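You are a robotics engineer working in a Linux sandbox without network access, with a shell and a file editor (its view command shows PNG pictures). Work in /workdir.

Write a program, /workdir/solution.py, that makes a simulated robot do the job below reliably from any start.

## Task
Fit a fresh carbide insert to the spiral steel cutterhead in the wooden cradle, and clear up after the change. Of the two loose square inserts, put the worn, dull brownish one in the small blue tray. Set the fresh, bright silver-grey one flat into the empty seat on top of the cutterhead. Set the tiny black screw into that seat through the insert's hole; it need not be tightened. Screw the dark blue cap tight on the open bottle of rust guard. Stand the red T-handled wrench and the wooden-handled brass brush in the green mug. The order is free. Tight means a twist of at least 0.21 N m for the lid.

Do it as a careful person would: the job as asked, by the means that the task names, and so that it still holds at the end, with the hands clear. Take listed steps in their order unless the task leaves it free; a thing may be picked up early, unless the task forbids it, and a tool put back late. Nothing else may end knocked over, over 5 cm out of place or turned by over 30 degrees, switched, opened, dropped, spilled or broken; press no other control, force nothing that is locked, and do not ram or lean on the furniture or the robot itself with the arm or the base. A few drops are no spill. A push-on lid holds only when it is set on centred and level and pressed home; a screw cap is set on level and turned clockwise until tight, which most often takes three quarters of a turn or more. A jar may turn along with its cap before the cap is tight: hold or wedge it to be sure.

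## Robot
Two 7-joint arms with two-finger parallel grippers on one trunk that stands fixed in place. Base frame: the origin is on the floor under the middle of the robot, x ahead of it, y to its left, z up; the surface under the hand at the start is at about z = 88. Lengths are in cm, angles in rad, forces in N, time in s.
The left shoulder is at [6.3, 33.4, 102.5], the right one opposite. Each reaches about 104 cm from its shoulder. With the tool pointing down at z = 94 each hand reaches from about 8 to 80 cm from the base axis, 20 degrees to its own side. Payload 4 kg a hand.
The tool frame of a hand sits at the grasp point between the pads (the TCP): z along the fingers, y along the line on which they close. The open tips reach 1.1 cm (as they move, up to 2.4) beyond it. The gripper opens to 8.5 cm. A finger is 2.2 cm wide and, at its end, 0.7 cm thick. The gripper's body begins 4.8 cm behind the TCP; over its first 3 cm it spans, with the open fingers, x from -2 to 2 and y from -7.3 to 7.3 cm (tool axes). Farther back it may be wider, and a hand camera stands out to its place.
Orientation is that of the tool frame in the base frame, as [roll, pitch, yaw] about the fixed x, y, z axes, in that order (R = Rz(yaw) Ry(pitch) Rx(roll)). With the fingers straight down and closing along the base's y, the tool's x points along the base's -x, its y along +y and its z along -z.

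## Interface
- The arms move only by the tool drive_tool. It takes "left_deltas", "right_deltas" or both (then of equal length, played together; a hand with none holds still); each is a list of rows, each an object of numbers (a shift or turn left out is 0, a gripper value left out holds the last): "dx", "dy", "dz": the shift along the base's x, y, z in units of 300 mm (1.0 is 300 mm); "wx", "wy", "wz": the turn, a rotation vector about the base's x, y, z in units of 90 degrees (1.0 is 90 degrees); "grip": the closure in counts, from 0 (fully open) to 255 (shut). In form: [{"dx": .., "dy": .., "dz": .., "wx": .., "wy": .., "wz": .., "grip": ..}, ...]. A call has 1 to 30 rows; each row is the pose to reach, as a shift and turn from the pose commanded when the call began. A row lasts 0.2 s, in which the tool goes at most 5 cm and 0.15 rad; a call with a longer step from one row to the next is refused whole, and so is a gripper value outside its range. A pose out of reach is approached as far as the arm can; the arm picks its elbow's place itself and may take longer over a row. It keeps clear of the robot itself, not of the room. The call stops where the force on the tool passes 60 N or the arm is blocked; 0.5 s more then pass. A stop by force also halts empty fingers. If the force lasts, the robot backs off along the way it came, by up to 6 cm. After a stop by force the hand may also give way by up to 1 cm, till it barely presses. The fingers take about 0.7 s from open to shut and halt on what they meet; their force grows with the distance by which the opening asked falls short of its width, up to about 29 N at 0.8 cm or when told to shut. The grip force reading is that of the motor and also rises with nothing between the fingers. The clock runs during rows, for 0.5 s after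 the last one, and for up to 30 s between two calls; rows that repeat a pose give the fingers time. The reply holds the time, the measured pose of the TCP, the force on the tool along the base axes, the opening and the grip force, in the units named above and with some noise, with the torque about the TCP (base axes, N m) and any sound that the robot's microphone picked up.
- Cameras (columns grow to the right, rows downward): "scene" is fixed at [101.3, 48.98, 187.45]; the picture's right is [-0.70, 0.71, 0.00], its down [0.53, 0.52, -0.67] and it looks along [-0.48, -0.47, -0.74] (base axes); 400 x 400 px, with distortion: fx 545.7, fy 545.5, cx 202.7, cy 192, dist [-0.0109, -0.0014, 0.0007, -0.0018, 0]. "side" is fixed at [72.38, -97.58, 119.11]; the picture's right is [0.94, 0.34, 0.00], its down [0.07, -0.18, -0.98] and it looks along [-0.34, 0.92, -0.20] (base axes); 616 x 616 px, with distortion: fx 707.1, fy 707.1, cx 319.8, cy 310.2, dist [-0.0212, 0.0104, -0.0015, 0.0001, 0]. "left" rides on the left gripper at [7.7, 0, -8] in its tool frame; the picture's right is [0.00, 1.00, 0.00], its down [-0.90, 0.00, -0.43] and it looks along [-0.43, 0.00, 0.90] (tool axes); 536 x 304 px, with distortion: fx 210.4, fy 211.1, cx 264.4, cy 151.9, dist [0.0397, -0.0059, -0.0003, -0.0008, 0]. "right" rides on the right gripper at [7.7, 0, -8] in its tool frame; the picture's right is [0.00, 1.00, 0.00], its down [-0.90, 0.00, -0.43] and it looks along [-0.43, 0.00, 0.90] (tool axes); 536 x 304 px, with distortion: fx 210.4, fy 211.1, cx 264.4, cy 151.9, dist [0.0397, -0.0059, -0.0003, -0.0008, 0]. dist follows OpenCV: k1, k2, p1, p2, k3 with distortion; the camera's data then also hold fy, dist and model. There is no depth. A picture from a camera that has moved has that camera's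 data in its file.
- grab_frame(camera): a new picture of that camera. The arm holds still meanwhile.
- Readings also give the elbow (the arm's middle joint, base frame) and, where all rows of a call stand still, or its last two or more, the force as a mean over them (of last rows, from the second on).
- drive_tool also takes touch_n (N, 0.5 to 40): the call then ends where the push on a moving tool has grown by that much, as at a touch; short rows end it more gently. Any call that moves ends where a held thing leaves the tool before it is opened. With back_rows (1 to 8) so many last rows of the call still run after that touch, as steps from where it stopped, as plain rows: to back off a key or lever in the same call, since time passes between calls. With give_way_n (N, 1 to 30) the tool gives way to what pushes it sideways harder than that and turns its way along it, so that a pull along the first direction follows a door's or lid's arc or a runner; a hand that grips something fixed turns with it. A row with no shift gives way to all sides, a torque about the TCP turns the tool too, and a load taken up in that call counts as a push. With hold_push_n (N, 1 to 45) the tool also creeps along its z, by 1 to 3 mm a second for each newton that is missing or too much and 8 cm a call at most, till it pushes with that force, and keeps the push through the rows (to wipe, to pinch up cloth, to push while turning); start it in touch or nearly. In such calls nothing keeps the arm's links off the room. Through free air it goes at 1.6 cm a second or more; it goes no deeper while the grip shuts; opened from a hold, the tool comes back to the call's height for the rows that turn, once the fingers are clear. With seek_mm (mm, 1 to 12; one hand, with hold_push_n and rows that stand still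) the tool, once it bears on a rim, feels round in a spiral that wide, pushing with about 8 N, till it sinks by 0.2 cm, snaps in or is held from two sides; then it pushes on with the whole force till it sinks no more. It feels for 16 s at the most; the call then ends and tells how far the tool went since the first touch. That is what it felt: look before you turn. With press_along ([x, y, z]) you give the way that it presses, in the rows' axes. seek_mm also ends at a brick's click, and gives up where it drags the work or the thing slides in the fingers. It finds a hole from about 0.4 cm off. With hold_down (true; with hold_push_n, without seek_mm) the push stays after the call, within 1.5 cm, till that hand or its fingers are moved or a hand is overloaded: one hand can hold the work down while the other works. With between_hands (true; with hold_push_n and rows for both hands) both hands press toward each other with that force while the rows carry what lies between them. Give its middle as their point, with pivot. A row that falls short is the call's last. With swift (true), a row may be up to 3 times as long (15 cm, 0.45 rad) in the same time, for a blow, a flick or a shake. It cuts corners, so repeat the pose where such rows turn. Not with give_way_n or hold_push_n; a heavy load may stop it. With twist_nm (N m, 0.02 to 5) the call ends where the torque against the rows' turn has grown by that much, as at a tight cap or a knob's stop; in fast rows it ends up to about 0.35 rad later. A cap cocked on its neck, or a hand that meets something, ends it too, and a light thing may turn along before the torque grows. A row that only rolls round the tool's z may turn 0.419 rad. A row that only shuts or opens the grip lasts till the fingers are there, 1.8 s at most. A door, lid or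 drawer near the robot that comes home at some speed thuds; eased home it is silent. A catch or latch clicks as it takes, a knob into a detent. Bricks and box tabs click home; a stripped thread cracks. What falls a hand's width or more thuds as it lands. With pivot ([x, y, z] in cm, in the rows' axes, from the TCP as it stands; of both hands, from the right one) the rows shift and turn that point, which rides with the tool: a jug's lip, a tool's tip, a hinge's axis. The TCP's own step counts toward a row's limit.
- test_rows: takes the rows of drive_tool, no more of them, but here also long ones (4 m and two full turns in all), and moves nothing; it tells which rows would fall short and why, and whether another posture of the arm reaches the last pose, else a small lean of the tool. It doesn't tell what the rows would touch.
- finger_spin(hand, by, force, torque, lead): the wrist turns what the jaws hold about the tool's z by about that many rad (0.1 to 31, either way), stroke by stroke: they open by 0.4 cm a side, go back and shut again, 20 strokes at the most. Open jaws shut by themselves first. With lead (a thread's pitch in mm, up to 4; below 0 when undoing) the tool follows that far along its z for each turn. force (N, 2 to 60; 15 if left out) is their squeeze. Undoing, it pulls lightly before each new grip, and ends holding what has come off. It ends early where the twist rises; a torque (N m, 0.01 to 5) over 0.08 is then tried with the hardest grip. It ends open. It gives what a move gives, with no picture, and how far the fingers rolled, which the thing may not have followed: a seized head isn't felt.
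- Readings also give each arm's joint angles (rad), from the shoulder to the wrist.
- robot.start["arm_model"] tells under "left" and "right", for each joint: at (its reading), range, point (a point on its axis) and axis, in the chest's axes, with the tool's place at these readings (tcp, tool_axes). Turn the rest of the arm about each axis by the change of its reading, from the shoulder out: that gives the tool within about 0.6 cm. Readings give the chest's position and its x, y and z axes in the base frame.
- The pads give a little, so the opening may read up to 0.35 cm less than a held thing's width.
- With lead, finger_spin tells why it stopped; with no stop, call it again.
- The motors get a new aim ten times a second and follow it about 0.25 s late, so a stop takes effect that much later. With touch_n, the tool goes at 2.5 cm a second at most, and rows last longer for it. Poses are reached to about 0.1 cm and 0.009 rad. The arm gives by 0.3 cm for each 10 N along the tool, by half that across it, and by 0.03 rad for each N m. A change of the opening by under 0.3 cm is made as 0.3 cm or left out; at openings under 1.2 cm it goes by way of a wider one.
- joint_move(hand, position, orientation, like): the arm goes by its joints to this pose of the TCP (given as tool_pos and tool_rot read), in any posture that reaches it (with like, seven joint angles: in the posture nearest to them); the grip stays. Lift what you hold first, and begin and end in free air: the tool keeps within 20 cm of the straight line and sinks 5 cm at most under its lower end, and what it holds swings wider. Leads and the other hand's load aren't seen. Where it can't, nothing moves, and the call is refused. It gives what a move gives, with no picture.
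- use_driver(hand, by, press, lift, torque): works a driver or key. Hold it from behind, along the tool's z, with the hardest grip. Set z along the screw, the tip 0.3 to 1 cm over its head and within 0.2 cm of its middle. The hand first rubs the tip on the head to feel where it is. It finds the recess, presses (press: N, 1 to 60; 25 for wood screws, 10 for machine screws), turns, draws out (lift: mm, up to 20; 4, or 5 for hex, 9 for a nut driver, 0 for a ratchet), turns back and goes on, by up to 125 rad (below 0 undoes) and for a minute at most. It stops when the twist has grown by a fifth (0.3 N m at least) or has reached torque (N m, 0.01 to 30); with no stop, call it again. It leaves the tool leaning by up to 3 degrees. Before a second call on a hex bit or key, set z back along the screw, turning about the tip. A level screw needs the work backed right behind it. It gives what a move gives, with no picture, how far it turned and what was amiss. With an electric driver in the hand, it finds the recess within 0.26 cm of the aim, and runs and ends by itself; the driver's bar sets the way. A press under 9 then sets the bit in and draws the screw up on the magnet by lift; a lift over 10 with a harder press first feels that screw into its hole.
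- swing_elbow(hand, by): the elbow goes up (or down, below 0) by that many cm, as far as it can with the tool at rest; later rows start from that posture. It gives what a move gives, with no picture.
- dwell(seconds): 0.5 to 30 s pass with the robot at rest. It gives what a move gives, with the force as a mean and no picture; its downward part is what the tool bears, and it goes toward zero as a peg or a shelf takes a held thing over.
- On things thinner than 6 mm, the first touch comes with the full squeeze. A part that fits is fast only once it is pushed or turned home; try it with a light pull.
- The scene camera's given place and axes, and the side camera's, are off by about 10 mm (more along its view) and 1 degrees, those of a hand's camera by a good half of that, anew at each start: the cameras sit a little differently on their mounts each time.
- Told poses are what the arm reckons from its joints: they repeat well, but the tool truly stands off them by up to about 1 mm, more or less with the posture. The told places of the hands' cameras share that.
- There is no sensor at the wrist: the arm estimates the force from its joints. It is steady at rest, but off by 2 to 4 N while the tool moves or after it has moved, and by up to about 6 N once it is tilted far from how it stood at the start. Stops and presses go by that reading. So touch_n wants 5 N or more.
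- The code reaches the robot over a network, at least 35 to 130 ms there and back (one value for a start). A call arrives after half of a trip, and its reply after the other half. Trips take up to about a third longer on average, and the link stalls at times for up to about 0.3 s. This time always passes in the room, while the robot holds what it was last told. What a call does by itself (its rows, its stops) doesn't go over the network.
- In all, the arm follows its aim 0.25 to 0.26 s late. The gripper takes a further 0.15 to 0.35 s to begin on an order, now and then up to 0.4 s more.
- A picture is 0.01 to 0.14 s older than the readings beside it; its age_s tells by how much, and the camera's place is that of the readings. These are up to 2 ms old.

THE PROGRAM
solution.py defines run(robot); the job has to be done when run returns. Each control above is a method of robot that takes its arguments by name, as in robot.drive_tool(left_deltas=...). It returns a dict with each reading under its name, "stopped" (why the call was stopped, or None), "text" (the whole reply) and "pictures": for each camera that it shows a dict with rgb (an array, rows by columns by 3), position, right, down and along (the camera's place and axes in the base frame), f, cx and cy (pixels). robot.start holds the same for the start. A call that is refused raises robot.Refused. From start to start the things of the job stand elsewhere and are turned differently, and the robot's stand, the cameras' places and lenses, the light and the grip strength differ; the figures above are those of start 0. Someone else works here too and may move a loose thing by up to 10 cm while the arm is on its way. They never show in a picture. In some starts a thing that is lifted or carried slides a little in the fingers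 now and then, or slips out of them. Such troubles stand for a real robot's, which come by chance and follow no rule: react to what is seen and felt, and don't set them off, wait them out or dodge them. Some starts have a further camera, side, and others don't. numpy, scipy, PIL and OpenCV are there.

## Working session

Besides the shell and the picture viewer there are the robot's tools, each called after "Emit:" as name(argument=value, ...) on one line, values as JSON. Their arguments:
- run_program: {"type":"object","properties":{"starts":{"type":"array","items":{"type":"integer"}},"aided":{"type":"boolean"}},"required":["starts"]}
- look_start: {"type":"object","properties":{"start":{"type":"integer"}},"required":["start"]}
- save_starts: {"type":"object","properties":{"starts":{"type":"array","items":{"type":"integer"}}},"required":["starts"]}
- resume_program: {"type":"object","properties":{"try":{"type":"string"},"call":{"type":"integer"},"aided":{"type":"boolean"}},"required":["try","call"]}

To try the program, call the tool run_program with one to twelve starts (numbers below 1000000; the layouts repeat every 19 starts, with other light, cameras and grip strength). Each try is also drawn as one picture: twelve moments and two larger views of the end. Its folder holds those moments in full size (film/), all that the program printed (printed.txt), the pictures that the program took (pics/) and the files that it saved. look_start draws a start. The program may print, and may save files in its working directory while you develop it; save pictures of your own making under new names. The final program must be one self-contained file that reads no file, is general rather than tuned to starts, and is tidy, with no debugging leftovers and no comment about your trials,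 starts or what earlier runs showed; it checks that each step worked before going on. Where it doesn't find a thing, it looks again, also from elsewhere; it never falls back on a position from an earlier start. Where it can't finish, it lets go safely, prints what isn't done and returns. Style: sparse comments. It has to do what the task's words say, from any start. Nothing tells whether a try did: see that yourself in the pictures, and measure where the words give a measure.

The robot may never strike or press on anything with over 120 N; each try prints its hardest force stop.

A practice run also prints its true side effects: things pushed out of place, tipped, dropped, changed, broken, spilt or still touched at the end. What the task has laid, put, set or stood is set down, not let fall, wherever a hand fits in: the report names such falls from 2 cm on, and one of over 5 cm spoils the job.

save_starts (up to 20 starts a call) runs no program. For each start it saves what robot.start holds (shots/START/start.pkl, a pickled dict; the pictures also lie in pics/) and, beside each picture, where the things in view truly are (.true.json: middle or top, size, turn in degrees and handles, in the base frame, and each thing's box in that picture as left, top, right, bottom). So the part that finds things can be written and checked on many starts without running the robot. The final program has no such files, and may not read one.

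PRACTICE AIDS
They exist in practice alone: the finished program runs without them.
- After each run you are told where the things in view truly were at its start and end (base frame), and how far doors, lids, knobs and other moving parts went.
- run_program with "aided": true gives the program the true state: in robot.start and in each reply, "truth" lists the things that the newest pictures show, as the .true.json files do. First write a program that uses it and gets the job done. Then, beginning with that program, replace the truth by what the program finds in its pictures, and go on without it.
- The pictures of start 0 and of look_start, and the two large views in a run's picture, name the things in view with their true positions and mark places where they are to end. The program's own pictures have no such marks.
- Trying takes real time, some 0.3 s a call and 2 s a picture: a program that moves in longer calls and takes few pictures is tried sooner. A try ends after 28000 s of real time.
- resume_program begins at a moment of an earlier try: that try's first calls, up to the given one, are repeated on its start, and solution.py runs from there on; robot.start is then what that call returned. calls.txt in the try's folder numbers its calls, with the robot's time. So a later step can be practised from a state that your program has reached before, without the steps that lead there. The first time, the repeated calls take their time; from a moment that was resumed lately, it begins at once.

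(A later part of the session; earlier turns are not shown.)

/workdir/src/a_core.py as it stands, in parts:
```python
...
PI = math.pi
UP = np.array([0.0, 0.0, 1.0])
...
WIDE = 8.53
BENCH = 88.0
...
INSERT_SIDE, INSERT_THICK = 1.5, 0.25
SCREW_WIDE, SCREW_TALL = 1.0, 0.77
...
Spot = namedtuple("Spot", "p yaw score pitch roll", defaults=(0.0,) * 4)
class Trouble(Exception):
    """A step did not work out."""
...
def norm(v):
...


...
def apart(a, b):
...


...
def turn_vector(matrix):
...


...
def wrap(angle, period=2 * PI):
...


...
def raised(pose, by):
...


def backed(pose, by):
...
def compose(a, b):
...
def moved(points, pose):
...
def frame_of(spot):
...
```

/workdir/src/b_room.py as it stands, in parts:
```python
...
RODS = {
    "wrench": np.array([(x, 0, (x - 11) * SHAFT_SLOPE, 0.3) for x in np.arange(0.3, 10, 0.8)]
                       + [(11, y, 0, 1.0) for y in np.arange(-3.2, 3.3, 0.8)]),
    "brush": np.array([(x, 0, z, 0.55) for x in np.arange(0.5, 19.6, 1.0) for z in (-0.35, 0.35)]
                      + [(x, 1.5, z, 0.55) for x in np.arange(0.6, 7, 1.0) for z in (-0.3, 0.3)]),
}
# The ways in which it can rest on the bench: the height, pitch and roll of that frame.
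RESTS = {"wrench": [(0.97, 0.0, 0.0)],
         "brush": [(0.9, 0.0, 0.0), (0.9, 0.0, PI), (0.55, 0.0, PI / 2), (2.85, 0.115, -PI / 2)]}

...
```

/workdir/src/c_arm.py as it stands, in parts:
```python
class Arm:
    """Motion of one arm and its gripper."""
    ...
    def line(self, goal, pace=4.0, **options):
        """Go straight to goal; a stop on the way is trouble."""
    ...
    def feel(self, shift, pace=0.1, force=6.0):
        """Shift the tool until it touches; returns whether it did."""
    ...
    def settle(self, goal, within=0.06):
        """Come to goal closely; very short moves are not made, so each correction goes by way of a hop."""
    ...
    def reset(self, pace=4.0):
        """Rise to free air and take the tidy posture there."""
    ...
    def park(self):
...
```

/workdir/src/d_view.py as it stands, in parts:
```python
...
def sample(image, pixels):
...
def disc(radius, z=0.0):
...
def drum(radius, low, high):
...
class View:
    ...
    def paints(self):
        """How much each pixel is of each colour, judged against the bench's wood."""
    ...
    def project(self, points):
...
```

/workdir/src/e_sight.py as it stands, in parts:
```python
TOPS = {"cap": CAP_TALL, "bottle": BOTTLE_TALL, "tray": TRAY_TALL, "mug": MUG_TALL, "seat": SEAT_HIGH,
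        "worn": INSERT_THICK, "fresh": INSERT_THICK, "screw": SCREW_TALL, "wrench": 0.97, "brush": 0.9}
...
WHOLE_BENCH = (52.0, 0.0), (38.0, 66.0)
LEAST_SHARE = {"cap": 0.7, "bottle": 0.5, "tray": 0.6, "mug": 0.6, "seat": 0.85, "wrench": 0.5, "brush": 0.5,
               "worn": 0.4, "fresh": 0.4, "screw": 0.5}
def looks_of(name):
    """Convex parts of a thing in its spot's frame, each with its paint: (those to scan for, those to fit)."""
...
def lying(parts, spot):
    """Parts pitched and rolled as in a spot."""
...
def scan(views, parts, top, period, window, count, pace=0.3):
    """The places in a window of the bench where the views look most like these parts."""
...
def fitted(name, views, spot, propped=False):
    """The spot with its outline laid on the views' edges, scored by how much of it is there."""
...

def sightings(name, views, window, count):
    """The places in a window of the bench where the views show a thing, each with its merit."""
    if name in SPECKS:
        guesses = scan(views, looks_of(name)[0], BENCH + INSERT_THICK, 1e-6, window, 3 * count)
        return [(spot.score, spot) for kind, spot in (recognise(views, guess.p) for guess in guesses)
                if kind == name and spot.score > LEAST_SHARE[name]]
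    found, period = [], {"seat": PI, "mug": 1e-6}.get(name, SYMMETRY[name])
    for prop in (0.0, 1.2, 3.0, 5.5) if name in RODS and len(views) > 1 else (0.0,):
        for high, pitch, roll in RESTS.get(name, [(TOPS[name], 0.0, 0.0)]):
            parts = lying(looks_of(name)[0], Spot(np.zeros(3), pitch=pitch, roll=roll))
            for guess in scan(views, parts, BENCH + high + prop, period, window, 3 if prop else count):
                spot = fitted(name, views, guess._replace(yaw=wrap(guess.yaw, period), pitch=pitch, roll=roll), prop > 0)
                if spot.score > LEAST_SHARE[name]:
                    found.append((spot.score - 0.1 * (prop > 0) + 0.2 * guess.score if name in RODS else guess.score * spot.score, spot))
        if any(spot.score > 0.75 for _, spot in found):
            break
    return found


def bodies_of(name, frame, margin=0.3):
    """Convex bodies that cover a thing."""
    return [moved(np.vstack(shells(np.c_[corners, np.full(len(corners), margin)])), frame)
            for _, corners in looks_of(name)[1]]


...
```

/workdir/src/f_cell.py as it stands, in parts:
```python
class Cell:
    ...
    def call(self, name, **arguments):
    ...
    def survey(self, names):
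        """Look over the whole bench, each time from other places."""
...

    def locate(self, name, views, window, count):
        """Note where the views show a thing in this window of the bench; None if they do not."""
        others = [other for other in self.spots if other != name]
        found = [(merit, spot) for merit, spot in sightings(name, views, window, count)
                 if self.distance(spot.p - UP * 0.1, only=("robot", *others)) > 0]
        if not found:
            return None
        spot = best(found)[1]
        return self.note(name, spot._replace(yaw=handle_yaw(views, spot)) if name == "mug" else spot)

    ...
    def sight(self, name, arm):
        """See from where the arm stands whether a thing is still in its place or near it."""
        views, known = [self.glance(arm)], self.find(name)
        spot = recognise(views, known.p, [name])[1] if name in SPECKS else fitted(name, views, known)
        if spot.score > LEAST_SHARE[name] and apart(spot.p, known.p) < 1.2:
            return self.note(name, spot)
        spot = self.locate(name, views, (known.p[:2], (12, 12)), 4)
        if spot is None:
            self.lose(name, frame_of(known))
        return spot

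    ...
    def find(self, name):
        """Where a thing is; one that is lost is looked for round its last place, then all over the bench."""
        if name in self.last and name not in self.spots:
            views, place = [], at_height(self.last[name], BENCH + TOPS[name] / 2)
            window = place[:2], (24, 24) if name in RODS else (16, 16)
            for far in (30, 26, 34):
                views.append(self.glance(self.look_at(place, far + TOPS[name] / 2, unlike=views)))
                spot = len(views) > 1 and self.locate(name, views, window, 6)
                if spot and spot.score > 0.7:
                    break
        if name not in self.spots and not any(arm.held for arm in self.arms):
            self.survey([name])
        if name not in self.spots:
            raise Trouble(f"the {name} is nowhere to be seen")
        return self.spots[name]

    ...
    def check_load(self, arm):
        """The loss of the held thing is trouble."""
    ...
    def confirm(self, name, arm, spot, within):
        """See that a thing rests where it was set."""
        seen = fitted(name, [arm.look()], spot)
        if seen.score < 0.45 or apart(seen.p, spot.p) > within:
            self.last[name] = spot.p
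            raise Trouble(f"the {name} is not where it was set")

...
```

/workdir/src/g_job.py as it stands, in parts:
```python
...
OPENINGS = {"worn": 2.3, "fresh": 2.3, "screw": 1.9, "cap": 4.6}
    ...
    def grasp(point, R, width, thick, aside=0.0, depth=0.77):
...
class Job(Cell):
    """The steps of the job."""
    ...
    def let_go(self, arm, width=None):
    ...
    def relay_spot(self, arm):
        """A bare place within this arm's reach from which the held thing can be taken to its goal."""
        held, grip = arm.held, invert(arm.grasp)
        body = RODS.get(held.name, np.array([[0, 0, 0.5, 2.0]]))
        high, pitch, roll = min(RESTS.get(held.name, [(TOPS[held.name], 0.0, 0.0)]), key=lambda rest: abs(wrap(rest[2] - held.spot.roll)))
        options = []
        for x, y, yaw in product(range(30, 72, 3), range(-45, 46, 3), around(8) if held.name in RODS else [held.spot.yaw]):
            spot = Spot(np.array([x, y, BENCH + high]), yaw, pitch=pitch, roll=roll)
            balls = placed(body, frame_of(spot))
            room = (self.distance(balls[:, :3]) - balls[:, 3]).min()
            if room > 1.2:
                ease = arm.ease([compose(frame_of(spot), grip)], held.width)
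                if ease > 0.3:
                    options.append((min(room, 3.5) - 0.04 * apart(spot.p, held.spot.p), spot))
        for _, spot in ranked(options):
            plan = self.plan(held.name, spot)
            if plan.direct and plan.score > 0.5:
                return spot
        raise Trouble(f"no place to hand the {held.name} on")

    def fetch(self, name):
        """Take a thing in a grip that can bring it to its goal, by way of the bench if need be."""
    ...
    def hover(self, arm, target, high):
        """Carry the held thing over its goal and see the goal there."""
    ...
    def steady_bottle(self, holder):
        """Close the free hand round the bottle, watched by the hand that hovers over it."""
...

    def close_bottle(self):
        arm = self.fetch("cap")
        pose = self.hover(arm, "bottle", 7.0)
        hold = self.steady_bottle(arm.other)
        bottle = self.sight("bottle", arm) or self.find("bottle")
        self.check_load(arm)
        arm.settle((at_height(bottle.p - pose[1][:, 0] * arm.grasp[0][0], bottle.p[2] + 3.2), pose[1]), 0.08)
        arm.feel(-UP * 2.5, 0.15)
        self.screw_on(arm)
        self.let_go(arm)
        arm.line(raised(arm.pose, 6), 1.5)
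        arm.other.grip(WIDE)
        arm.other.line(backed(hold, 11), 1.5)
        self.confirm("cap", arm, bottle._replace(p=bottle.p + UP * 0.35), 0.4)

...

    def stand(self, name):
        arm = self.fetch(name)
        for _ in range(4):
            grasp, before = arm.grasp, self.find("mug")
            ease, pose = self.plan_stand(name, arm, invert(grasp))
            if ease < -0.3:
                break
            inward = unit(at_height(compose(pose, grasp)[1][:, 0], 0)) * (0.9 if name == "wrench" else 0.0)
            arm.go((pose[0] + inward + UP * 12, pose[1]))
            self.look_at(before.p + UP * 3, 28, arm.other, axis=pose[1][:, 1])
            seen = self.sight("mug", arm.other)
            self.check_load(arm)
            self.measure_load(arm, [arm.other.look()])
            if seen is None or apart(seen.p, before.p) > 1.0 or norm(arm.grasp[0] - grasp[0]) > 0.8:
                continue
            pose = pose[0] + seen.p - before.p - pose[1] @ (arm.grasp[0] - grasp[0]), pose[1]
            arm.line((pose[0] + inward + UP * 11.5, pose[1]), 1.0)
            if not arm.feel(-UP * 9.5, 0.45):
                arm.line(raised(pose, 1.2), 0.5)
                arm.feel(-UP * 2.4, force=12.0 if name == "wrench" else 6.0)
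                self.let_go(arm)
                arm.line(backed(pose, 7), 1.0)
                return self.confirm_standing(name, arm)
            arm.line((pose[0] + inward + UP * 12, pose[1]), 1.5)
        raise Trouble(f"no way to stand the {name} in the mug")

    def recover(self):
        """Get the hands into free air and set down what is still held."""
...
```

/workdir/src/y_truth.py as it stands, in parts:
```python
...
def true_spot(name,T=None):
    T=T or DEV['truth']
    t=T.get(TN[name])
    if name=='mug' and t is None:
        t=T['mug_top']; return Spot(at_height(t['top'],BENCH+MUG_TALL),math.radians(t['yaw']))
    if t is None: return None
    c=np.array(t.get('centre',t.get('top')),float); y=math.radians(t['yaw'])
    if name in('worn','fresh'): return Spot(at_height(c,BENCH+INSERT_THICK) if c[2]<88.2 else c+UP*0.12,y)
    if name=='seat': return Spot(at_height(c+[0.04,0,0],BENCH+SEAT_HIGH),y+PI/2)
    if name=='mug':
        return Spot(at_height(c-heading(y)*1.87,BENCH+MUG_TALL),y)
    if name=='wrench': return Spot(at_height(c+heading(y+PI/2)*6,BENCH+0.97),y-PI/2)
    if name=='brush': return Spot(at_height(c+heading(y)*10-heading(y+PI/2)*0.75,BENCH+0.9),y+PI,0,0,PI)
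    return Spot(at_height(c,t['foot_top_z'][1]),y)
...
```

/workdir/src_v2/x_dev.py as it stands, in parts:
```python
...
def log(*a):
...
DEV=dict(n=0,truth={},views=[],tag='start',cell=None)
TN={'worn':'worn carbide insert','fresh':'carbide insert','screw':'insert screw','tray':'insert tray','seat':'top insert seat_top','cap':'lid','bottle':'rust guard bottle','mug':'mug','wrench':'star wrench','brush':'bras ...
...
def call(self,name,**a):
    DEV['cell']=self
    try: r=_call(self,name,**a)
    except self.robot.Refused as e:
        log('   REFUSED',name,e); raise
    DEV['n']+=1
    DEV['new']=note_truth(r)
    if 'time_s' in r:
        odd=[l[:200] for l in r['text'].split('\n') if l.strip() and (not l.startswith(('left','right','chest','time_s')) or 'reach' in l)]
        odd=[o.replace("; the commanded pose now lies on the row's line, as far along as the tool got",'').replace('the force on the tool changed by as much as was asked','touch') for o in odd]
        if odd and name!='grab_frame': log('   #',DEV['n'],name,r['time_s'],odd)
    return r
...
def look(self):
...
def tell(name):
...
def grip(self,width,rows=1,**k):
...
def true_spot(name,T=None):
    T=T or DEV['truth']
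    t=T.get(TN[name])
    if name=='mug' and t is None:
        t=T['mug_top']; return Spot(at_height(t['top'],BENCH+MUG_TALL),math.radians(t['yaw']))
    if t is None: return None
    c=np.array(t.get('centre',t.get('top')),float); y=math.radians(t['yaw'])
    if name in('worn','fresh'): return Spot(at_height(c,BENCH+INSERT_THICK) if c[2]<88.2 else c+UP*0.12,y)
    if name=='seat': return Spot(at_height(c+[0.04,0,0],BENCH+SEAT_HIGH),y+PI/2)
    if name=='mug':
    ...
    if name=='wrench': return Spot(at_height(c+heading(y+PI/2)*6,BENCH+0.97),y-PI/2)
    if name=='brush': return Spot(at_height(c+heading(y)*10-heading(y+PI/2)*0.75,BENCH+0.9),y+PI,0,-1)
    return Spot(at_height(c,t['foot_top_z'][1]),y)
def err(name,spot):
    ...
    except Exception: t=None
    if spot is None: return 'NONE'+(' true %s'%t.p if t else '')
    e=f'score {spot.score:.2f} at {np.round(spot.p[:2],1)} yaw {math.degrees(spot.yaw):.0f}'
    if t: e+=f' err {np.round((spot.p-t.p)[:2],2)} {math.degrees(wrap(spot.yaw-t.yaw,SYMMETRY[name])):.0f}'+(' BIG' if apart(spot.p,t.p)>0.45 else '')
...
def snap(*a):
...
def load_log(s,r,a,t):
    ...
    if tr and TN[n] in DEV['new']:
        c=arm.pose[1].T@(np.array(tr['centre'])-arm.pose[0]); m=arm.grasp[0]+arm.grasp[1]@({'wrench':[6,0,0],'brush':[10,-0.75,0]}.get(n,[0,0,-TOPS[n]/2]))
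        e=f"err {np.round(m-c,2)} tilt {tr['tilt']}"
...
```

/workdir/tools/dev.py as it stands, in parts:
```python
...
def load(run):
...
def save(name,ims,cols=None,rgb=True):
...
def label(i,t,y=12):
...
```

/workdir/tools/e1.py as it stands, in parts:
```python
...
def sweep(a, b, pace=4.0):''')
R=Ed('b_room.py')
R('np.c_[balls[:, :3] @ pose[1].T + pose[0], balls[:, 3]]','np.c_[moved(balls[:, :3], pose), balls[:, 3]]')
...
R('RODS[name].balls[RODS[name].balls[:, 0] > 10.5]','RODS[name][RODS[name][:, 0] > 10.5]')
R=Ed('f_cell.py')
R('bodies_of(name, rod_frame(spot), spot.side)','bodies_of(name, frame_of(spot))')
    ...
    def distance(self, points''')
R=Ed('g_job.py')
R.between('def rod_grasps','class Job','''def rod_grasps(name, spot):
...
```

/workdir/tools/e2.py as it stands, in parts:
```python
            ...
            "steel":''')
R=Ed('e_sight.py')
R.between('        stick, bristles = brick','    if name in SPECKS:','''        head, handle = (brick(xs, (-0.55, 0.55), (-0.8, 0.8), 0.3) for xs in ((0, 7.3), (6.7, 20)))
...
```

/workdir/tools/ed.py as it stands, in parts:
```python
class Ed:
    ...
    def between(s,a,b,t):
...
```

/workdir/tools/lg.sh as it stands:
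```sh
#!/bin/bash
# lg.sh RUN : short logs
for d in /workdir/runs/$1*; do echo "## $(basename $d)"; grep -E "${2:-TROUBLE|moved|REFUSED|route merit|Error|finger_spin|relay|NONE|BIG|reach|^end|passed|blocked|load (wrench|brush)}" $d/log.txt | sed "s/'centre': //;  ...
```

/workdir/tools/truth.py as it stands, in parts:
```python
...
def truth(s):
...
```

```bash
cd /workdir/tools; cat > e3.py <<'E'
from ed import Ed
R=Ed('b_room.py')
R('''RESTS = {"wrench": [(0.97, 0.0, 0.0)],
         "brush": [(0.9, 0.0, 0.0), (0.9, 0.0, PI), (0.55, 0.0, PI / 2), (2.85, 0.115, -PI / 2)]}''','''RESTS = {"wrench": [(0.97, 0.0)], "brush": [(0.9, 0.0), (0.9, PI), (0.55, PI / 2)]}''')
R('the height, pitch and roll of that frame','the height and the roll of that frame')
R=Ed('e_sight.py')
R('"wrench": 0.5, "brush": 0.5,','"wrench": 0.6, "brush": 0.6,')
R('''def sightings(name, views, window, count):
    """The places in a window of the bench where the views show a thing, each with its merit."""''','''def sightings(name, views, window, count, props=(0.0,)):
    """The places in a window of the bench where the views show a thing, flat or propped this high, with their merits."""''')
R.between('    for prop in (0.0, 1.2','def bodies_of','''    for prop in props:
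        for high, roll in RESTS.get(name, [(TOPS[name], 0.0)]):
            parts = lying(looks_of(name)[0], Spot(np.zeros(3), roll=roll))
            for guess in scan(views, parts, BENCH + high + prop, period, window, count):
                spot = fitted(name, views, guess._replace(yaw=wrap(guess.yaw, period), roll=roll), prop > 0)
                if spot.score > LEAST_SHARE[name]:
                    found.append((guess.score * (spot.score - 0.08 * (prop > 0)) ** 2, spot))
        if any(spot.score > 0.82 for _, spot in found):
            break
    return found


def screw_seated(view, seat):
    """Whether the dark screw fills the insert's hole and stands out of it."""
    (p, _), share = snap([view], [("dark", drum(0.47, INSERT_THICK, SCREW_TALL))], frame_of(seat), (1.5, 1.5, 0, 0, 0, 0), (4, 3, 2, 1.5))
    head, face = (np.median(sample(view.paints["dark"], view.project(ring[None] + p)))
                  for ring in (disc(0.2, 0.55), disc(0.65, INSERT_THICK)))
    return share > 0.55 and apart(p, seat.p) < 0.2 and 2 * head - face > 1.7


''')
R=Ed('f_cell.py')
R('def locate(self, name, views, window, count):','def locate(self, name, views, window, count, props=(0.0,)):')
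R('sightings(name, views, window, count)','sightings(name, views, window, count, props)')
R('spot = self.locate(name, views, (known.p[:2], (12, 12)), 4)','spot = None if name in RODS else self.locate(name, views, (known.p[:2], (12, 12)), 4)')
R('''            window = place[:2], (24, 24) if name in RODS else (16, 16)
''','''            half, props = (24, (0.0, 1.2, 3.0, 5.5)) if name in RODS else (16, (0.0,))
''')
R('''self.locate(name, views, window, 6)
                if spot and spot.score > 0.7:''','''self.locate(name, views, (place[:2], (half, half)), 5, props)
                if spot and spot.score > 0.8:''')
R('''        seen = fitted(name, [arm.look()], spot)
        if seen.score < 0.45 or apart(seen.p, spot.p) > within:
''','''        view = arm.look()
        seen = fitted(name, [view], spot)
        if not (screw_seated(view, spot) if name == "screw" else seen.score > 0.45 and apart(seen.p, spot.p) < within):
''')
R=Ed('e_sight.py')
R('def screw_seated(view, seat):','def screw_seated(view, screw):')
R('''drum(0.47, INSERT_THICK, SCREW_TALL))], frame_of(seat),''','''drum(0.47, -0.52, 0))], frame_of(screw),''')
R('(disc(0.2, 0.55), disc(0.65, INSERT_THICK))','(disc(0.2, -0.22), disc(0.65, -0.52))')
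R('apart(p, seat.p) < 0.2','apart(p, screw.p) < 0.2')
R=Ed('g_job.py')
R('''        high, pitch, roll = min(RESTS.get(held.name, [(TOPS[held.name], 0.0, 0.0)]), key=lambda rest: abs(wrap(rest[2] - held.spot.roll)))
''','''        high, roll = min(RESTS.get(held.name, [(TOPS[held.name], 0.0)]), key=lambda rest: abs(wrap(rest[1] - held.spot.roll)))
''')
R('yaw, pitch=pitch, roll=roll)','yaw, roll=roll)')
R.between('    def close_bottle','    def stand(','''    def set_cap_on(self, arm, pose):
        """Lower the cap over the neck, feeling round where it catches on the rim; returns the neck's top."""
        for _ in range(2):
            arm.line(raised(pose, 7.0), 1.5)
            neck = (self.sight("bottle", arm) or self.find("bottle")).p
            self.check_load(arm)
            arm.settle((neck - pose[1][:, 0] * arm.grasp[0][0] + UP * 3.2, pose[1]), 0.08)
            arm.feel(-UP * 2.5, 0.15)
            if compose(arm.pose, arm.grasp)[0][2] > neck[2] + 1.0:
                arm.play([arm.pose] * 2, hold_push_n=8, seek_mm=4)
            if compose(arm.pose, arm.grasp)[0][2] < neck[2] + 1.0:
                break
        return neck

    def screw_on(self, arm, grip):
        """Turn the cap till it is tight; one that jams early is cocked and is undone again. Returns whether it worked."""
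        rolled = 0.0
        for _ in range(5):
            reply = self.call("finger_spin", hand=arm.side, by=8.0, force=25, torque=0.35, lead=3.0)
            rolled += abs(reply["fingers rolled"])
            if "twist" in reply["text"]:
                if rolled > 2.8:
                    return True
                self.call("finger_spin", hand=arm.side, by=-rolled - 2.0, force=40, lead=-3.0)
                rolled = 0.0
            arm.grip(OPENINGS["cap"])
            arm.settle(grip, 0.1)
        return False

    def close_bottle(self):
        arm = self.fetch("cap")
        pose = self.hover(arm, "bottle", 7.0)
        hold = self.steady_bottle(arm.other)
        neck = self.set_cap_on(arm, arm.pose and raised(arm.pose, -7.0))
        tight = self.screw_on(arm, (neck + UP * 1.65, pose[1]))
        self.let_go(arm)
        arm.line(raised(arm.pose, 6), 1.5)
        arm.other.grip(WIDE)
        arm.other.line(backed(hold, 11), 1.5)
        self.confirm("cap", arm, Spot(neck + UP * 0.35), 0.4)
        if not tight:
            raise Trouble("the cap is not tight")

''')
R('''        pose = self.hover(arm, "bottle", 7.0)
        hold = self.steady_bottle(arm.other)
        neck = self.set_cap_on(arm, arm.pose and raised(arm.pose, -7.0))
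        tight = self.screw_on(arm, (neck + UP * 1.65, pose[1]))
''','''        self.hover(arm, "bottle", 7.0)
        hold, pose = self.steady_bottle(arm.other), arm.pose
        neck = self.set_cap_on(arm, pose)
        tight = self.screw_on(arm, (neck + UP * 1.65, pose[1]))
''')
R('''        for _ in range(2):
            arm.line(raised(pose, 7.0), 1.5)
            neck =''','''        for again in (False, True):
            if again:
                arm.line(pose, 1.5)
            neck =''')
R('"""Lower the cap over the neck, feeling','"""Lower the cap from this pose over the neck, feeling')
R=Ed('x_dev.py')
R('y+PI,0,-1)','y+PI,0,0,PI)')
R('''    e=f'score {spot.score:.2f}''','''    if name in RODS and t:
        tr=DEV['truth'][TN[name]]; d=moved(np.array([6,0,-0.05] if name=='wrench' else [10,0.75,0]),frame_of(spot))-tr['centre']
        return f"score {spot.score:.2f} at {np.round(spot.p,1)} ypr {np.degrees(spot[1:2]+spot[3:]).round()} err {np.round(d,2)} {math.degrees(wrap(spot.yaw-t.yaw,PI)):.0f} tilt {tr['tilt']} z {tr['foot_top_z']}"+(' BIG' if norm(d)>0.5 else '')
    e=f'score {spot.score:.2f}''')
R("'brush':[10,-0.75,0]","'brush':[10,0.75,0]")
R("if spot is None: return 'NONE'+(' true %s'%t.p if t else '')","if spot is None: return 'NONE'+(' true %s'%tell(name) if t else '')")
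R('''    if 'time_s' in r:
''','''    if name=='finger_spin' and not DEV.get('keys'): DEV['keys']=1; log('   keys',[k for k in r if not k.startswith(('left','right'))])
    if 'time_s' in r:
''')
E
python3 e3.py; cat > ../src/z_exp.py <<'E'
# ---- experiment: let the tools fall during the carry
DROPS={'wrench':2,'brush':5}
_play=Arm.play
def play(self,poses,width=None,**o):
    import inspect
    if self.held and DROPS.get(self.held.name) and inspect.stack()[1].function=='go' and len(poses)>8:
        DROPS[self.held.name]-=1
        k=int(RNG.integers(2,min(13,len(poses)-3)))
        p0,R0=self.pose
        rows=[dict(zip(("dx","dy","dz","wx","wy","wz"),np.r_[(p-p0)/30,turn_vector(R@R0.T)/(PI/2)].tolist())) for p,R in poses[:k+3]]
        for r in rows[k-1:]: r['grip']=130
        self.cell.call('drive_tool',**{self.side+'_deltas':rows})
        _play(self,[self.pose],0.0)
        log('  DROP',self.held.name,'row',k,self.pose[0])
        return 'the held thing left the tool'
    return _play(self,poses,width,**o)
Arm.play=play
def work(self):
    global RNG
    RNG=np.random.default_rng(int(abs(self.state['left_tool_pos'][0]*1000+self.state['right_tool_pos'][1]*77)))
    for arm in self.arms: arm.reset()
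    self.survey(TOPS)
    left=[]
    for name in ('wrench','brush'):
        fails=0
        while fails<3:
            n=DROPS[name]
            try:
                self.stand(name); break
            except Trouble as t:
                fails+=DROPS[name]==n
                log('  caught',t); self.recover()
        else: left.append(name)
    for arm in self.arms: arm.park()
    return left
Job.work=work
E
cd ..; tools/build.sh src/x_dev.py src/z_exp.py
```

```text
1729 solution.py
```

Emit:
run_program(starts=[1,4,7], aided=true)

```text
start 1: the program ran to its end; ended at 298 s after 168 calls; force stops 0; side effects: none; picture: runs/029_start1/film.png
truly, at the start (base frame, cm): worn carbide insert middle [28.7, -27.8, 88.1], turned 154.0 degrees; insert tray middle [34.5, -3.0, 88.8], turned 115.0 degrees; carbide insert middle [29.6, -10.8, 88.1], turned 68.0 degrees; top insert seat top [52.9, 12.0, 95.2], turned -108.0 degrees; insert screw middle [28.8, 25.2, 88.4], turned -129.0 degrees; rust guard bottle middle [44.6, -24.7, 96.1], turned -12.0 degrees; star wrench middle [80.0, -13.2, 88.9], turned -78.0 degrees; mug top [38.2, 44.1, 88.7], turned 47.0 degrees; brass brush middle [61.1, 11.9, 88.9], turned -87.0 degrees; helical cutterhead middle [52.9, 13.0, 92.3], turned -90.0 degrees; cutterhead cradle middle [52.9, 12.0, 90.3], turned -90.0 degrees; lid middle [30.0, -20.0, 88.8], turned -90.0 degrees; mug middle [39.4, 45.4, 92.7], turned 47.0 degrees; waterstone middle [52.4, 41.0, 89.8], turned -90.0 degrees; polishing block middle [53.4, -21.0, 89.6], turned -5.0 degrees; bench dog middle [68.4, 17.0, 89.1], turned -10.0 degrees
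truly, at the end (base frame, cm): worn carbide insert middle [28.7, -27.8, 88.1], turned 154.0 degrees; insert tray middle [34.5, -3.0, 88.8], turned 115.0 degrees; carbide insert middle [29.6, -10.8, 88.1], turned 68.0 degrees; top insert seat top [52.9, 12.0, 95.2], turned -108.0 degrees; rust guard bottle middle [44.6, -24.7, 96.1], turned -12.0 degrees; star wrench middle [65.2, 14.8, 92.5], turned -87.0 degrees; mug top [38.2, 44.1, 88.7], turned 47.0 degrees; brass brush middle [59.8, 11.7, 88.9], turned -85.0 degrees; beech blank middle [32.4, -58.0, 90.0], turned -85.0 degrees; mug middle [39.4, 45.4, 92.7], turned 47.0 degrees; wax tin lid middle [45.4, -60.0, 91.6], turned -90.0 degrees; wax tin middle [45.4, -60.0, 89.9], turned -90.0 degrees; pine board middle [41.4, 79.0, 89.4], turned -90.0 degrees; sanding block middle [53.4, -50.0, 89.5], turned -5.0 degrees; wooden mallet middle [44.4, -76.0, 91.0], turned 2.0 degrees; waterstone middle [52.4, 41.0, 89.8], turned -90.0 degrees
not done: wrench, brush

start 4: the program ran to its end; ended at 497 s after 235 calls; force stops 0; side effects: insert tray was pushed out of place; picture: runs/029_start4/film.png
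truly, at the start (base frame, cm): worn carbide insert middle [33.7, 5.4, 88.1], turned 66.0 degrees; insert tray middle [24.9, 3.7, 88.8], turned -116.0 degrees; carbide insert middle [40.5, -26.4, 88.1], turned -25.0 degrees; top insert seat top [47.9, 17.0, 95.2], turned -108.0 degrees; insert screw middle [32.3, 20.2, 88.4], turned 158.0 degrees; rust guard bottle middle [22.4, -30.3, 96.1], turned 144.0 degrees; star wrench middle [70.5, -6.0, 88.9], turned -12.0 degrees; mug top [30.0, 48.2, 88.7], turned 65.0 degrees; brass brush middle [56.1, 16.9, 88.9], turned -87.0 degrees; helical cutterhead middle [47.9, 18.0, 92.3], turned -90.0 degrees; lid middle [25.0, -15.0, 88.8], turned -90.0 degrees; polishing block middle [48.4, -16.0, 89.6], turned -5.0 degrees; cutterhead cradle middle [47.9, 17.0, 90.3], turned -90.0 degrees; walnut panel middle [50.9, -29.0, 88.9], turned -90.0 degrees; bench dog middle [63.4, 21.9, 89.1], turned -10.0 degrees; bench dog middle [64.2, 5.9, 89.1], turned 5.0 degrees
truly, at the end (base frame, cm): worn carbide insert middle [33.7, 5.4, 88.1], turned 66.0 degrees; insert tray middle [21.6, -2.5, 88.8], turned -105.0 degrees; carbide insert middle [40.5, -26.4, 88.1], turned -25.0 degrees; top insert seat top [47.9, 17.0, 95.2], turned -108.0 degrees; insert screw middle [32.2, 20.2, 88.4], turned 157.0 degrees; rust guard bottle middle [22.4, -30.3, 96.1], turned 144.0 degrees; star wrench middle [30.6, 48.3, 94.3], turned 16.0 degrees; brass brush middle [28.7, 48.1, 98.7], turned -176.0 degrees; mug middle [30.8, 49.8, 92.7], turned 65.0 degrees; wax tin lid middle [40.4, -55.0, 91.6], turned -90.0 degrees; beech blank middle [27.4, -53.0, 90.0], turned -85.0 degrees; wax tin middle [40.4, -55.0, 89.9], turned -90.0 degrees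; wooden mallet middle [39.4, -71.0, 91.0], turned 2.0 degrees; waterstone middle [47.4, 46.0, 89.8], turned -90.0 degrees; beeswax puck middle [51.4, -57.0, 89.1], turned -90.0 degrees; sanding block middle [48.4, -45.0, 89.5], turned -5.0 degrees
all done

start 7: the program ran to its end; ended at 437 s after 216 calls; force stops 0; side effects: brass brush was dropped, not set down; star wrench was dropped, not set down; picture: runs/029_start7/film.png
truly, at the start (base frame, cm): worn carbide insert middle [41.1, -16.0, 88.1], turned 37.0 degrees; insert tray middle [67.3, -18.7, 88.8], turned -171.0 degrees; carbide insert middle [31.8, -25.5, 88.1], turned 105.0 degrees; top insert seat top [52.9, 12.0, 95.2], turned -108.0 degrees; insert screw middle [27.4, 20.0, 88.4], turned -58.0 degrees; rust guard bottle middle [49.2, -7.0, 96.1], turned -75.0 degrees; star wrench middle [64.0, -9.0, 88.9], turned -90.0 degrees; mug top [26.9, 10.0, 88.7], turned -43.0 degrees; brass brush middle [61.1, 11.9, 88.9], turned -87.0 degrees; mug middle [28.2, 8.8, 92.7], turned -43.0 degrees; lid middle [30.0, -20.0, 88.8], turned -90.0 degrees; polishing block middle [53.4, -21.0, 89.6], turned -5.0 degrees; helical cutterhead middle [52.9, 13.0, 92.3], turned -90.0 degrees; cutterhead cradle middle [52.9, 12.0, 90.3], turned -90.0 degrees; walnut panel middle [55.9, -34.0, 88.9], turned -90.0 degrees; sanding block middle [53.4, -50.0, 89.5], turned -5.0 degrees
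truly, at the end (base frame, cm): worn carbide insert middle [41.1, -16.0, 88.1], turned 37.0 degrees; insert tray middle [67.3, -18.7, 88.8], turned -171.0 degrees; carbide insert middle [31.8, -25.5, 88.1], turned 105.0 degrees; top insert seat top [52.9, 12.0, 95.2], turned -108.0 degrees; insert screw middle [27.4, 20.0, 88.4], turned -58.0 degrees; rust guard bottle middle [49.2, -7.0, 96.1], turned -75.0 degrees; star wrench middle [27.8, 10.7, 94.5], turned 46.0 degrees; mug top [26.9, 10.0, 88.7], turned -43.0 degrees; brass brush middle [25.6, 9.7, 98.7], turned -15.0 degrees; beech blank middle [32.4, -58.0, 90.0], turned -85.0 degrees; wax tin lid middle [45.4, -60.0, 91.6], turned -90.0 degrees; wax tin middle [45.4, -60.0, 89.9], turned -90.0 degrees; pine board middle [41.4, 79.0, 89.4], turned -90.0 degrees; sanding block middle [53.4, -50.0, 89.5], turned -5.0 degrees; wooden mallet middle [44.4, -76.0, 91.0], turned 2.0 degrees; beeswax puck middle [56.4, -62.0, 89.1], turned -90.0 degrees
all done
```

```bash
cd /workdir; tools/lg.sh 029 "DROP|locate (wrench|brush)|TROUBLE in (app|fetch|go|relay)|caught|plan |relay|moved|REFUSED|Error|NONE|BIG|passed|blocked|load |standing|^end" 150 | sed 's/ cpu.*//; s/  */ /g' | cut -c1-140
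```

```text
## 029_start1
 locate wrench 12 score 0.99 at [ 85.7 -12. 89. ] ypr [-168. 0. 0.] err [-0.13 -0.06 0.02] -0 tilt 1 z [87.8, 90.0]
 locate brush 12 score 0.82 at [60.8 1.8 88.9] ypr [ 93. 0. 180.] err [-0.04 -0.04 0. ] -0 tilt 90 z [88.0, 89.8]
 sight wrench v12 NONE true {[71.9, -9.0, 88.9], yaw: -76.0, tilt: 1, z: [87.8, 90.0]}
 locate wrench 2 score 0.97 at [77.7 -7.5 89. ] ypr [-166. 0. 0.] err [0.01 0.01 0.02] 0 tilt 1 z [87.8, 90.0]
 plan wrench left 1.03 True [68.8 -9.5 90.8] yaw -163 lean 40
 DROP wrench row 9 [ 64.12 25.36 103.89]
 caught the wrench slipped out
 locate wrench 2 score 0.86 at [76.6 3. 89. ] ypr [146. 0. 0.] err [-0. -0.01 0.02] 0 tilt 1 z [87.8, 90.0]
 plan wrench left 1.03 True [69.2 8.3 90.9] yaw -32 lean 33
 DROP wrench row 2 [65.4 20.92 99.4 ]
 caught the wrench slipped out
 locate wrench 2 score 0.98 at [72.6 14.6 94.7] ypr [177. 31. -3.] err [ 0.01 0.03 -0.06] -1 tilt 31 z [87.6, 95.6]
 plan wrench left -0.45 False [68.2 14.8 94.3] yaw -3 lean 31
 caught the wrench slipped out
 locate wrench 2 score 0.98 at [74. 14.3 89. ] ypr [176. 0. 0.] err [ 0.69 -0.07 -2.58] -0 tilt 29 z [87.6, 95.4] BIG
 sight wrench v27 NONE true {[67.3, 14.8, 91.5], yaw: -94.0, tilt: 29, z: [87.6, 95.4]}
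 locate wrench 2 score 0.98 at [72.8 14.4 93.9] ypr [175. 26. -2.] err [ 0.2 -0.01 -0.33] -1 tilt 29 z [87.6, 95.4]
 plan wrench left -0.74 False [68.4 14.7 93.8] yaw -5 lean 26
 caught the wrench slipped out
 locate wrench 2 score 0.97 at [74.2 14.2 89. ] ypr [175. 0. 0.] err [ 0.69 0.02 -2.68] -1 tilt 31 z [87.6, 95.6] BIG
 sight wrench v34 NONE true {[67.5, 14.7, 91.6], yaw: -94.0, tilt: 31, z: [87.6, 95.6]}
 locate wrench 2 score 0.98 at [72.8 14.3 94.3] ypr [175. 29. -1.] err [ 0.12 0.08 -0.2 ] -1 tilt 31 z [87.6, 95.6]
 plan wrench left -0.45 False [68.4 14.7 94.1] yaw -5 lean 29
 caught the wrench slipped out
 plan brush left 0.79 True [60.6 14.7 91. ] yaw -84 lean 29
 !! moved star wrench [66.4, 14.9, 91.1] -> [64.4, 14.3, 92.5] yaw -87.0 -91.0 tilt 45
 caught the fingers do not get round the brush
 !! moved star wrench [64.4, 14.3, 92.5] -> [66.2, 14.7, 91.0] yaw -90.0 -89.0 tilt 23
 sight brush v41 NONE true {[59.8, 11.7, 88.9], yaw: -85.0, tilt: 90, z: [88.0, 89.8]}
 locate brush 2 score 0.92 at [60. 1.7 88.9] ypr [ 95. 0. 180.] err [0.06 0.03 0. ] -0 tilt 90 z [88.0, 89.8]
 plan brush left 0.01 True [59.4 13.2 90.9] yaw 95 lean 13
 !! moved star wrench [66.2, 14.7, 91.0] -> [65.2, 14.8, 92.5] yaw -89.0 -87.0 tilt 45
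 caught the fingers do not get round the brush
 plan brush left 0.01 True [59.5 13.2 90.9] yaw 95 lean 13
 caught the fingers do not get round the brush
end # 168 t 298.0
## 029_start4
 locate wrench 12 score 0.93 at [71.7 -0. 89. ] ypr [-102. 0. 0.] err [-0.08 0.1 0.02] -0 tilt 1 z [87.8, 90.0]
 locate brush 12 score 0.89 at [55.9 6.9 88.9] ypr [ 93. 0. 180.] err [0.03 0.05 0. ] -0 tilt 90 z [88.0, 89.8]
 plan wrench right -0.45 False [69.6 -8.8 90.8] yaw -99 lean 40
 relay [69. 0. 88.97] 225.0
 DROP wrench row 4 [ 66.63 -8.23 101.02]
 caught the wrench slipped out
 locate wrench 2 score 0.99 at [72.9 1.3 89. ] ypr [-103. 0. 0.] err [0.02 0.09 0.02] -0 tilt 1 z [87.8, 90.0]
 plan wrench right -0.45 False [70.5 -7.4 90.8] yaw -100 lean 40
 relay [69. 0. 88.97] 225.0
 DROP wrench row 3 [ 68.19 -7.62 101.27]
 caught the wrench slipped out
 locate wrench 2 score 0.99 at [73.3 1.8 89. ] ypr [-104. 0. 0.] err [-0.01 0.1 0.02] 0 tilt 1 z [87.8, 90.0]
 plan wrench right -0.45 False [70.8 -6.9 90.8] yaw -101 lean 40
 relay [69. 0. 88.97] 225.0
 plan wrench left 1.02 True [62.4 -6.3 90.9] yaw -133 lean 33
 load wrench v26 share 0.75 [-6.59 -0.02 6.51] pitch -31.66 err [-0.06 0.02 -0.12] tilt 59 open 0.57 32.6
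 standing wrench 1.0 foot [ 0.35 1.97 -8.6 ] lean 24.77
 plan brush left 0.53 True [55.7 20.3 91. ] yaw -83 lean 39
 DROP brush row 12 [ 46.23 41.59 108.37]
 caught the brush slipped out
 locate brush 2 score 0.91 at [57.6 32.4 88.9] ypr [179. 0. 180.] err [ 0.05 0.02 -0.2 ] 0 tilt 98 z [88.0, 90.2]
 plan brush right 0.91 True [38.8 32.3 91. ] yaw 175 lean 39
 DROP brush row 10 [ 34.63 17.17 124.03]
 caught the brush slipped out
 locate brush 2 score 0.81 at [39.1 31.4 88.6] ypr [-108. 0. 90.] err [-0.11 0.01 0. ] 1 tilt 180 z [88.0, 90.6]
 plan brush right 1.03 True [35.1 17.4 91.1] yaw 70 lean 19
 !! moved insert tray [24.9, 3.7, 88.8] -> [24.5, 2.9, 88.8] yaw -116.0 -117.0 tilt 0
 DROP brush row 7 [ 33.71 18.08 116.7 ]
 caught the brush slipped out
 locate brush 2 score 0.89 at [41.6 21.1 88.9] ypr [-139. 0. 0.] err [0.08 0.09 0. ] -0 tilt 90 z [88.0, 89.8]
 plan brush right 0.82 True [31.5 11.8 90.9] yaw 41 lean 13
 caught the brush slipped out
 locate brush 2 score 0.93 at [41.2 21.3 88.9] ypr [-141. 0. 0.] err [0.09 0.06 0. ] 0 tilt 90 z [88.0, 89.8]
 plan brush right 0.82 True [30.9 12.2 90.9] yaw 39 lean 13
 !! moved insert tray [24.5, 2.9, 88.8] -> [21.6, -2.5, 88.8] yaw -117.0 -105.0 tilt 0
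 DROP brush row 4 [ 35.83 14.13 104.71]
 caught the brush slipped out
 locate brush 2 score 0.84 at [39.2 22.6 88.9] ypr [-141. 0. -180.] err [-0.02 0.16 0. ] -0 tilt 90 z [88.0, 89.8]
 plan brush right 0.92 True [27.9 14.1 91.1] yaw 41 lean 19
 DROP brush row 6 [ 52.42 -3.03 118.92]
 caught the brush slipped out
 locate brush 2 score 0.87 at [ 53.2 -12.1 88.9] ypr [165. 0. 180.] err [0.14 0.19 0. ] -1 tilt 90 z [88.0, 89.8]
 plan brush right 0.93 True [39.3 -8. 91.1] yaw 168 lean 19
 load brush v57 share 0.7 [-1.38e+01 -1.00e-02 5.63e+00] pitch -14.33 err [ 0.02 -0.11 -0.06] tilt 90 open 1.22 35.3
 standing brush 0.99 foot [-1.88 -0.68 -8.6 ] lean 1.73
end # 235 t 496.9
## 029_start7
 locate wrench 12 score 0.78 at [69.9 -9.1 89. ] ypr [180. 0. 0.] err [-0.08 -0.09 0.02] -0 tilt 1 z [87.8, 90.0]
 locate brush 12 score 0.82 at [60.8 1.7 88.9] ypr [ 93. 0. 180.] err [-0.05 -0.15 0. ] -0 tilt 90 z [88.0, 89.8]
 plan wrench right -0.45 False [59.1 -8.1 90.6] yaw -92 lean 37
 relay [45. 0. 88.97] 225.0
 DROP wrench row 4 [ 59.05 -9.07 110.92]
 caught the wrench slipped out
 locate wrench 2 score 0.98 at [70.5 -6.7 89. ] ypr [175. 0. 0.] err [ 0.12 -0.19 0.02] 0 tilt 1 z [87.8, 90.0]
 plan wrench right -0.45 False [59.1 -9.4 90.6] yaw 85 lean 37
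 relay [42. -3. 88.97] 225.0
 !! moved polishing block [53.4, -21.0, 89.6] -> [53.5, -21.8, 89.6] yaw -5.0 -7.0 tilt 0
 DROP wrench row 8 [ 46.26 -11.38 110.31]
 caught the wrench slipped out
 locate wrench 2 score 0.82 at [ 43.3 -10.9 89.6] ypr [-27. -5. -23.] err [-0.06 -0.02 0.4 ] 3 tilt 26 z [86.3, 93.2]
 plan wrench right 0.7 True [ 51.1 -14.8 92. ] yaw 154 lean 27
 load wrench v24 share 0.83 [6.58 0.29 5.86] pitch -28.41 err [-0.08 -0.14 -0.1 ] tilt 58 open 0.52 23.5
 standing wrench 0.98 foot [-0.54 3.05 -8.6 ] lean 31.01
 plan brush left 0.61 True [60.7 14.8 91. ] yaw 98 lean 39
 DROP brush row 4 [ 56.85 15.3 104.93]
 caught the brush slipped out
 locate brush 2 score 0.79 at [67.6 4. 88.6] ypr [104. 0. 90.] err [ 0.07 -0.03 0. ] -1 tilt 180 z [88.0, 90.6]
 locate brush 3 score 0.82 at [67.6 3.9 88.6] ypr [104. 0. 90.] err [ 0.03 -0.07 0. ] -1 tilt 180 z [88.0, 90.6]
 plan brush left 0.75 True [62.8 22.4 90.6] yaw -75 lean 37
 DROP brush row 2 [ 62.58 23.25 106.5 ]
 caught the brush slipped out
 locate brush 2 score 0.87 at [67.5 5.2 86.7] ypr [105. -13. 79.] err [ 0. -0.58 0.4 ] 0 tilt 180 z [88.0, 90.6] BIG
 sight brush v36 score 0.66 at [67.7 4.6 86.7] ypr [105. -13. 79.] err [ 0.18 -1.21 0.4 ] -0 tilt 180 z [88.0, 90.6] BIG
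 sight brush v37 NONE true {[64.9, 15.0, 89.3], yaw: -75.0, tilt: 180, z: [88.0, 90.6]}
 locate brush 2 score 0.88 at [67.5 5.3 88.6] ypr [105. 0. 90.] err [0.03 0.01 0. ] -0 tilt 180 z [88.0, 90.6]
 plan brush left 0.75 True [62.5 23.7 90.6] yaw -75 lean 37
 DROP brush row 11 [ 54.22 20.3 118.71]
 caught the brush slipped out
 locate brush 2 score 0.84 at [72.6 12.5 88.9] ypr [ 80. 0. 180.] err [-0.21 -0.28 0. ] -0 tilt 90 z [88.0, 89.8]
 plan brush left 0.64 True [75. 27.9 91. ] yaw -105 lean 39
 DROP brush row 9 [ 61.18 23.15 114.35]
 caught the brush slipped out
 locate brush 2 score 0.86 at [62.7 9.5 88.6] ypr [103. 0. 90.] err [-0.06 -0.1 0. ] 0 tilt 180 z [88.0, 90.6]
 plan brush left 0.33 True [60.4 21.4 91.1] yaw -75 lean 19
 DROP brush row 3 [ 55.63 21.92 109.37]
 caught the brush slipped out
 locate brush 2 score 0.82 at [65. 11.5 88.9] ypr [ 111. 0. -180.] err [-0.17 0.03 0. ] -0 tilt 90 z [88.0, 89.8]
 plan brush left 0.76 True [60. 26.1 91. ] yaw -64 lean 39
 load brush v56 share 0.8 [11.12 -0.02 11.67] pitch -39.15 err [ 0.35 -0.1 0.09] tilt 90 open 1.21 25.0
 standing brush 1.0 foot [-0.4 0.69 -8.6 ] lean 5.64
end # 216 t 437.3
```

```bash
cd /workdir; grep -n -B14 -A4 "21.6, -2.5" runs/029_start4/log.txt | cut -c1-170 | head -40; grep -B8 -A2 "moved polishing" runs/029_start7/log.txt | cut -c1-170; cd tools; cat > t8.py <<'E'
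from dev import *
V,T=load('029_start4')
print([(v.index,v.truth['insert tray']['centre'][:2]) for v in V[40:50] if 'insert tray' in v.seen])
ims=[label(V[i].rgb,f'{i} {V[i].tag}') for i in (42,43,44,45,46,47)]
V,T=load('029_start1')
ims+=[label(V[i].rgb,f'{i} {V[i].tag}') for i in (22,23,24)]
save('a',ims,3)
E
python3 t8.py
```

```text
88-  sight brush v41 score 0.90 at [41.7 21.3 88.9] ypr [-139.    0.    0.] err [0.24 0.26 0.  ] -0 tilt 90 z [88.0, 89.8]
89-  sight brush v42 score 0.88 at [41.8 21.3 88.9] ypr [-139.    0.    0.] err [0.3  0.25 0.  ] -0 tilt 90 z [88.0, 89.8]
90-  plan brush right 0.82 True [31.5 11.8 90.9] yaw 41 lean 13 cpu 2.75
91-  feel False right #165 t 358.5 [31.41 11.74 91.04] F [-0.8  0.4  1.3] open 2.28 0.0
92-   # 168 drive_tool 362.5 ['stopped in row 7 (right hand): the held thing left the tool; the commanded pose is now the measured one']
93-  TROUBLE in take the brush slipped out
94-  caught the brush slipped out
95-== step brush #170 t 365.2
96-  locate brush 2 score 0.93 at [41.2 21.3 88.9] ypr [-141.    0.    0.] err [0.09 0.06 0.  ] 0 tilt 90 z [88.0, 89.8] cpu 2.19
97-  sight brush v45 score 0.89 at [41.4 21.4 88.9] ypr [-141.    0.    0.] err [0.24 0.19 0.  ] 0 tilt 90 z [88.0, 89.8]
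98-  sight brush v46 score 0.88 at [41.4 21.4 88.9] ypr [-141.    0.    0.] err [0.25 0.18 0.  ] 0 tilt 90 z [88.0, 89.8]
99-  plan brush right 0.82 True [30.9 12.2 90.9] yaw 39 lean 13 cpu 2.92
100-  feel False right #180 t 383.3 [30.85 12.13 91.05] F [-0.8  0.5  1.3] open 2.28 0.0
101-  took right #183 t 387.6 [30.99 11.9  94.  ] F [-1.4  1.1  0.1] open 1.22 34.9
102:   !! moved insert tray [24.5, 2.9, 88.8] -> [21.6, -2.5, 88.8] yaw -117.0 -105.0 tilt 0
103-   # 184 drive_tool 389.8 ['heard: thud']
104-  DROP brush row 4 [ 35.83  14.13 104.71]
105-  caught the brush slipped out
106-== step brush #187 t 394.2
== step wrench #45 t 107.1
  locate wrench 2 score 0.98 at [70.5 -6.7 89. ] ypr [175.   0.   0.] err [ 0.12 -0.19  0.02] 0 tilt 1 z [87.8, 90.0] cpu 0.39
  sight wrench v16 score 0.98 at [70.4 -6.7 89. ] ypr [175.   0.   0.] err [ 0.05 -0.19  0.02] 0 tilt 1 z [87.8, 90.0]
  sight wrench v17 score 0.99 at [70.4 -6.7 89. ] ypr [175.   0.   0.] err [ 0.03 -0.21  0.02] 0 tilt 1 z [87.8, 90.0]
  plan wrench right -0.45 False [59.1 -9.4 90.6] yaw 85 lean 37 cpu 0.72
  feel False right #55 t 122.9 [59.12 -9.39 90.64] F [-2.4 -0.9  2. ] open 3.6 0.0
  took right #58 t 127.1 [ 59.07 -10.35  93.37] F [-2.  -1.9 -2.2] open 1.8 25.1
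  relay [42.   -3.   88.97] 225.0 cpu 1.78
   !! moved polishing block [53.4, -21.0, 89.6] -> [53.5, -21.8, 89.6] yaw -5.0 -7.0 tilt 0
   # 59 drive_tool 131.9 ['heard: thud']
  DROP wrench row 8 [ 46.26 -11.38 110.31]
[(40, [24.5, 2.9]), (41, [24.5, 2.9]), (42, [24.5, 2.9]), (43, [24.5, 2.9]), (44, [24.5, 2.9]), (45, [24.5, 2.9]), (46, [24.5, 2.9]), (47, [21.6, -2.5]), (48, [21.6, -2.5]), (49, [21.6, -2.5])]
```

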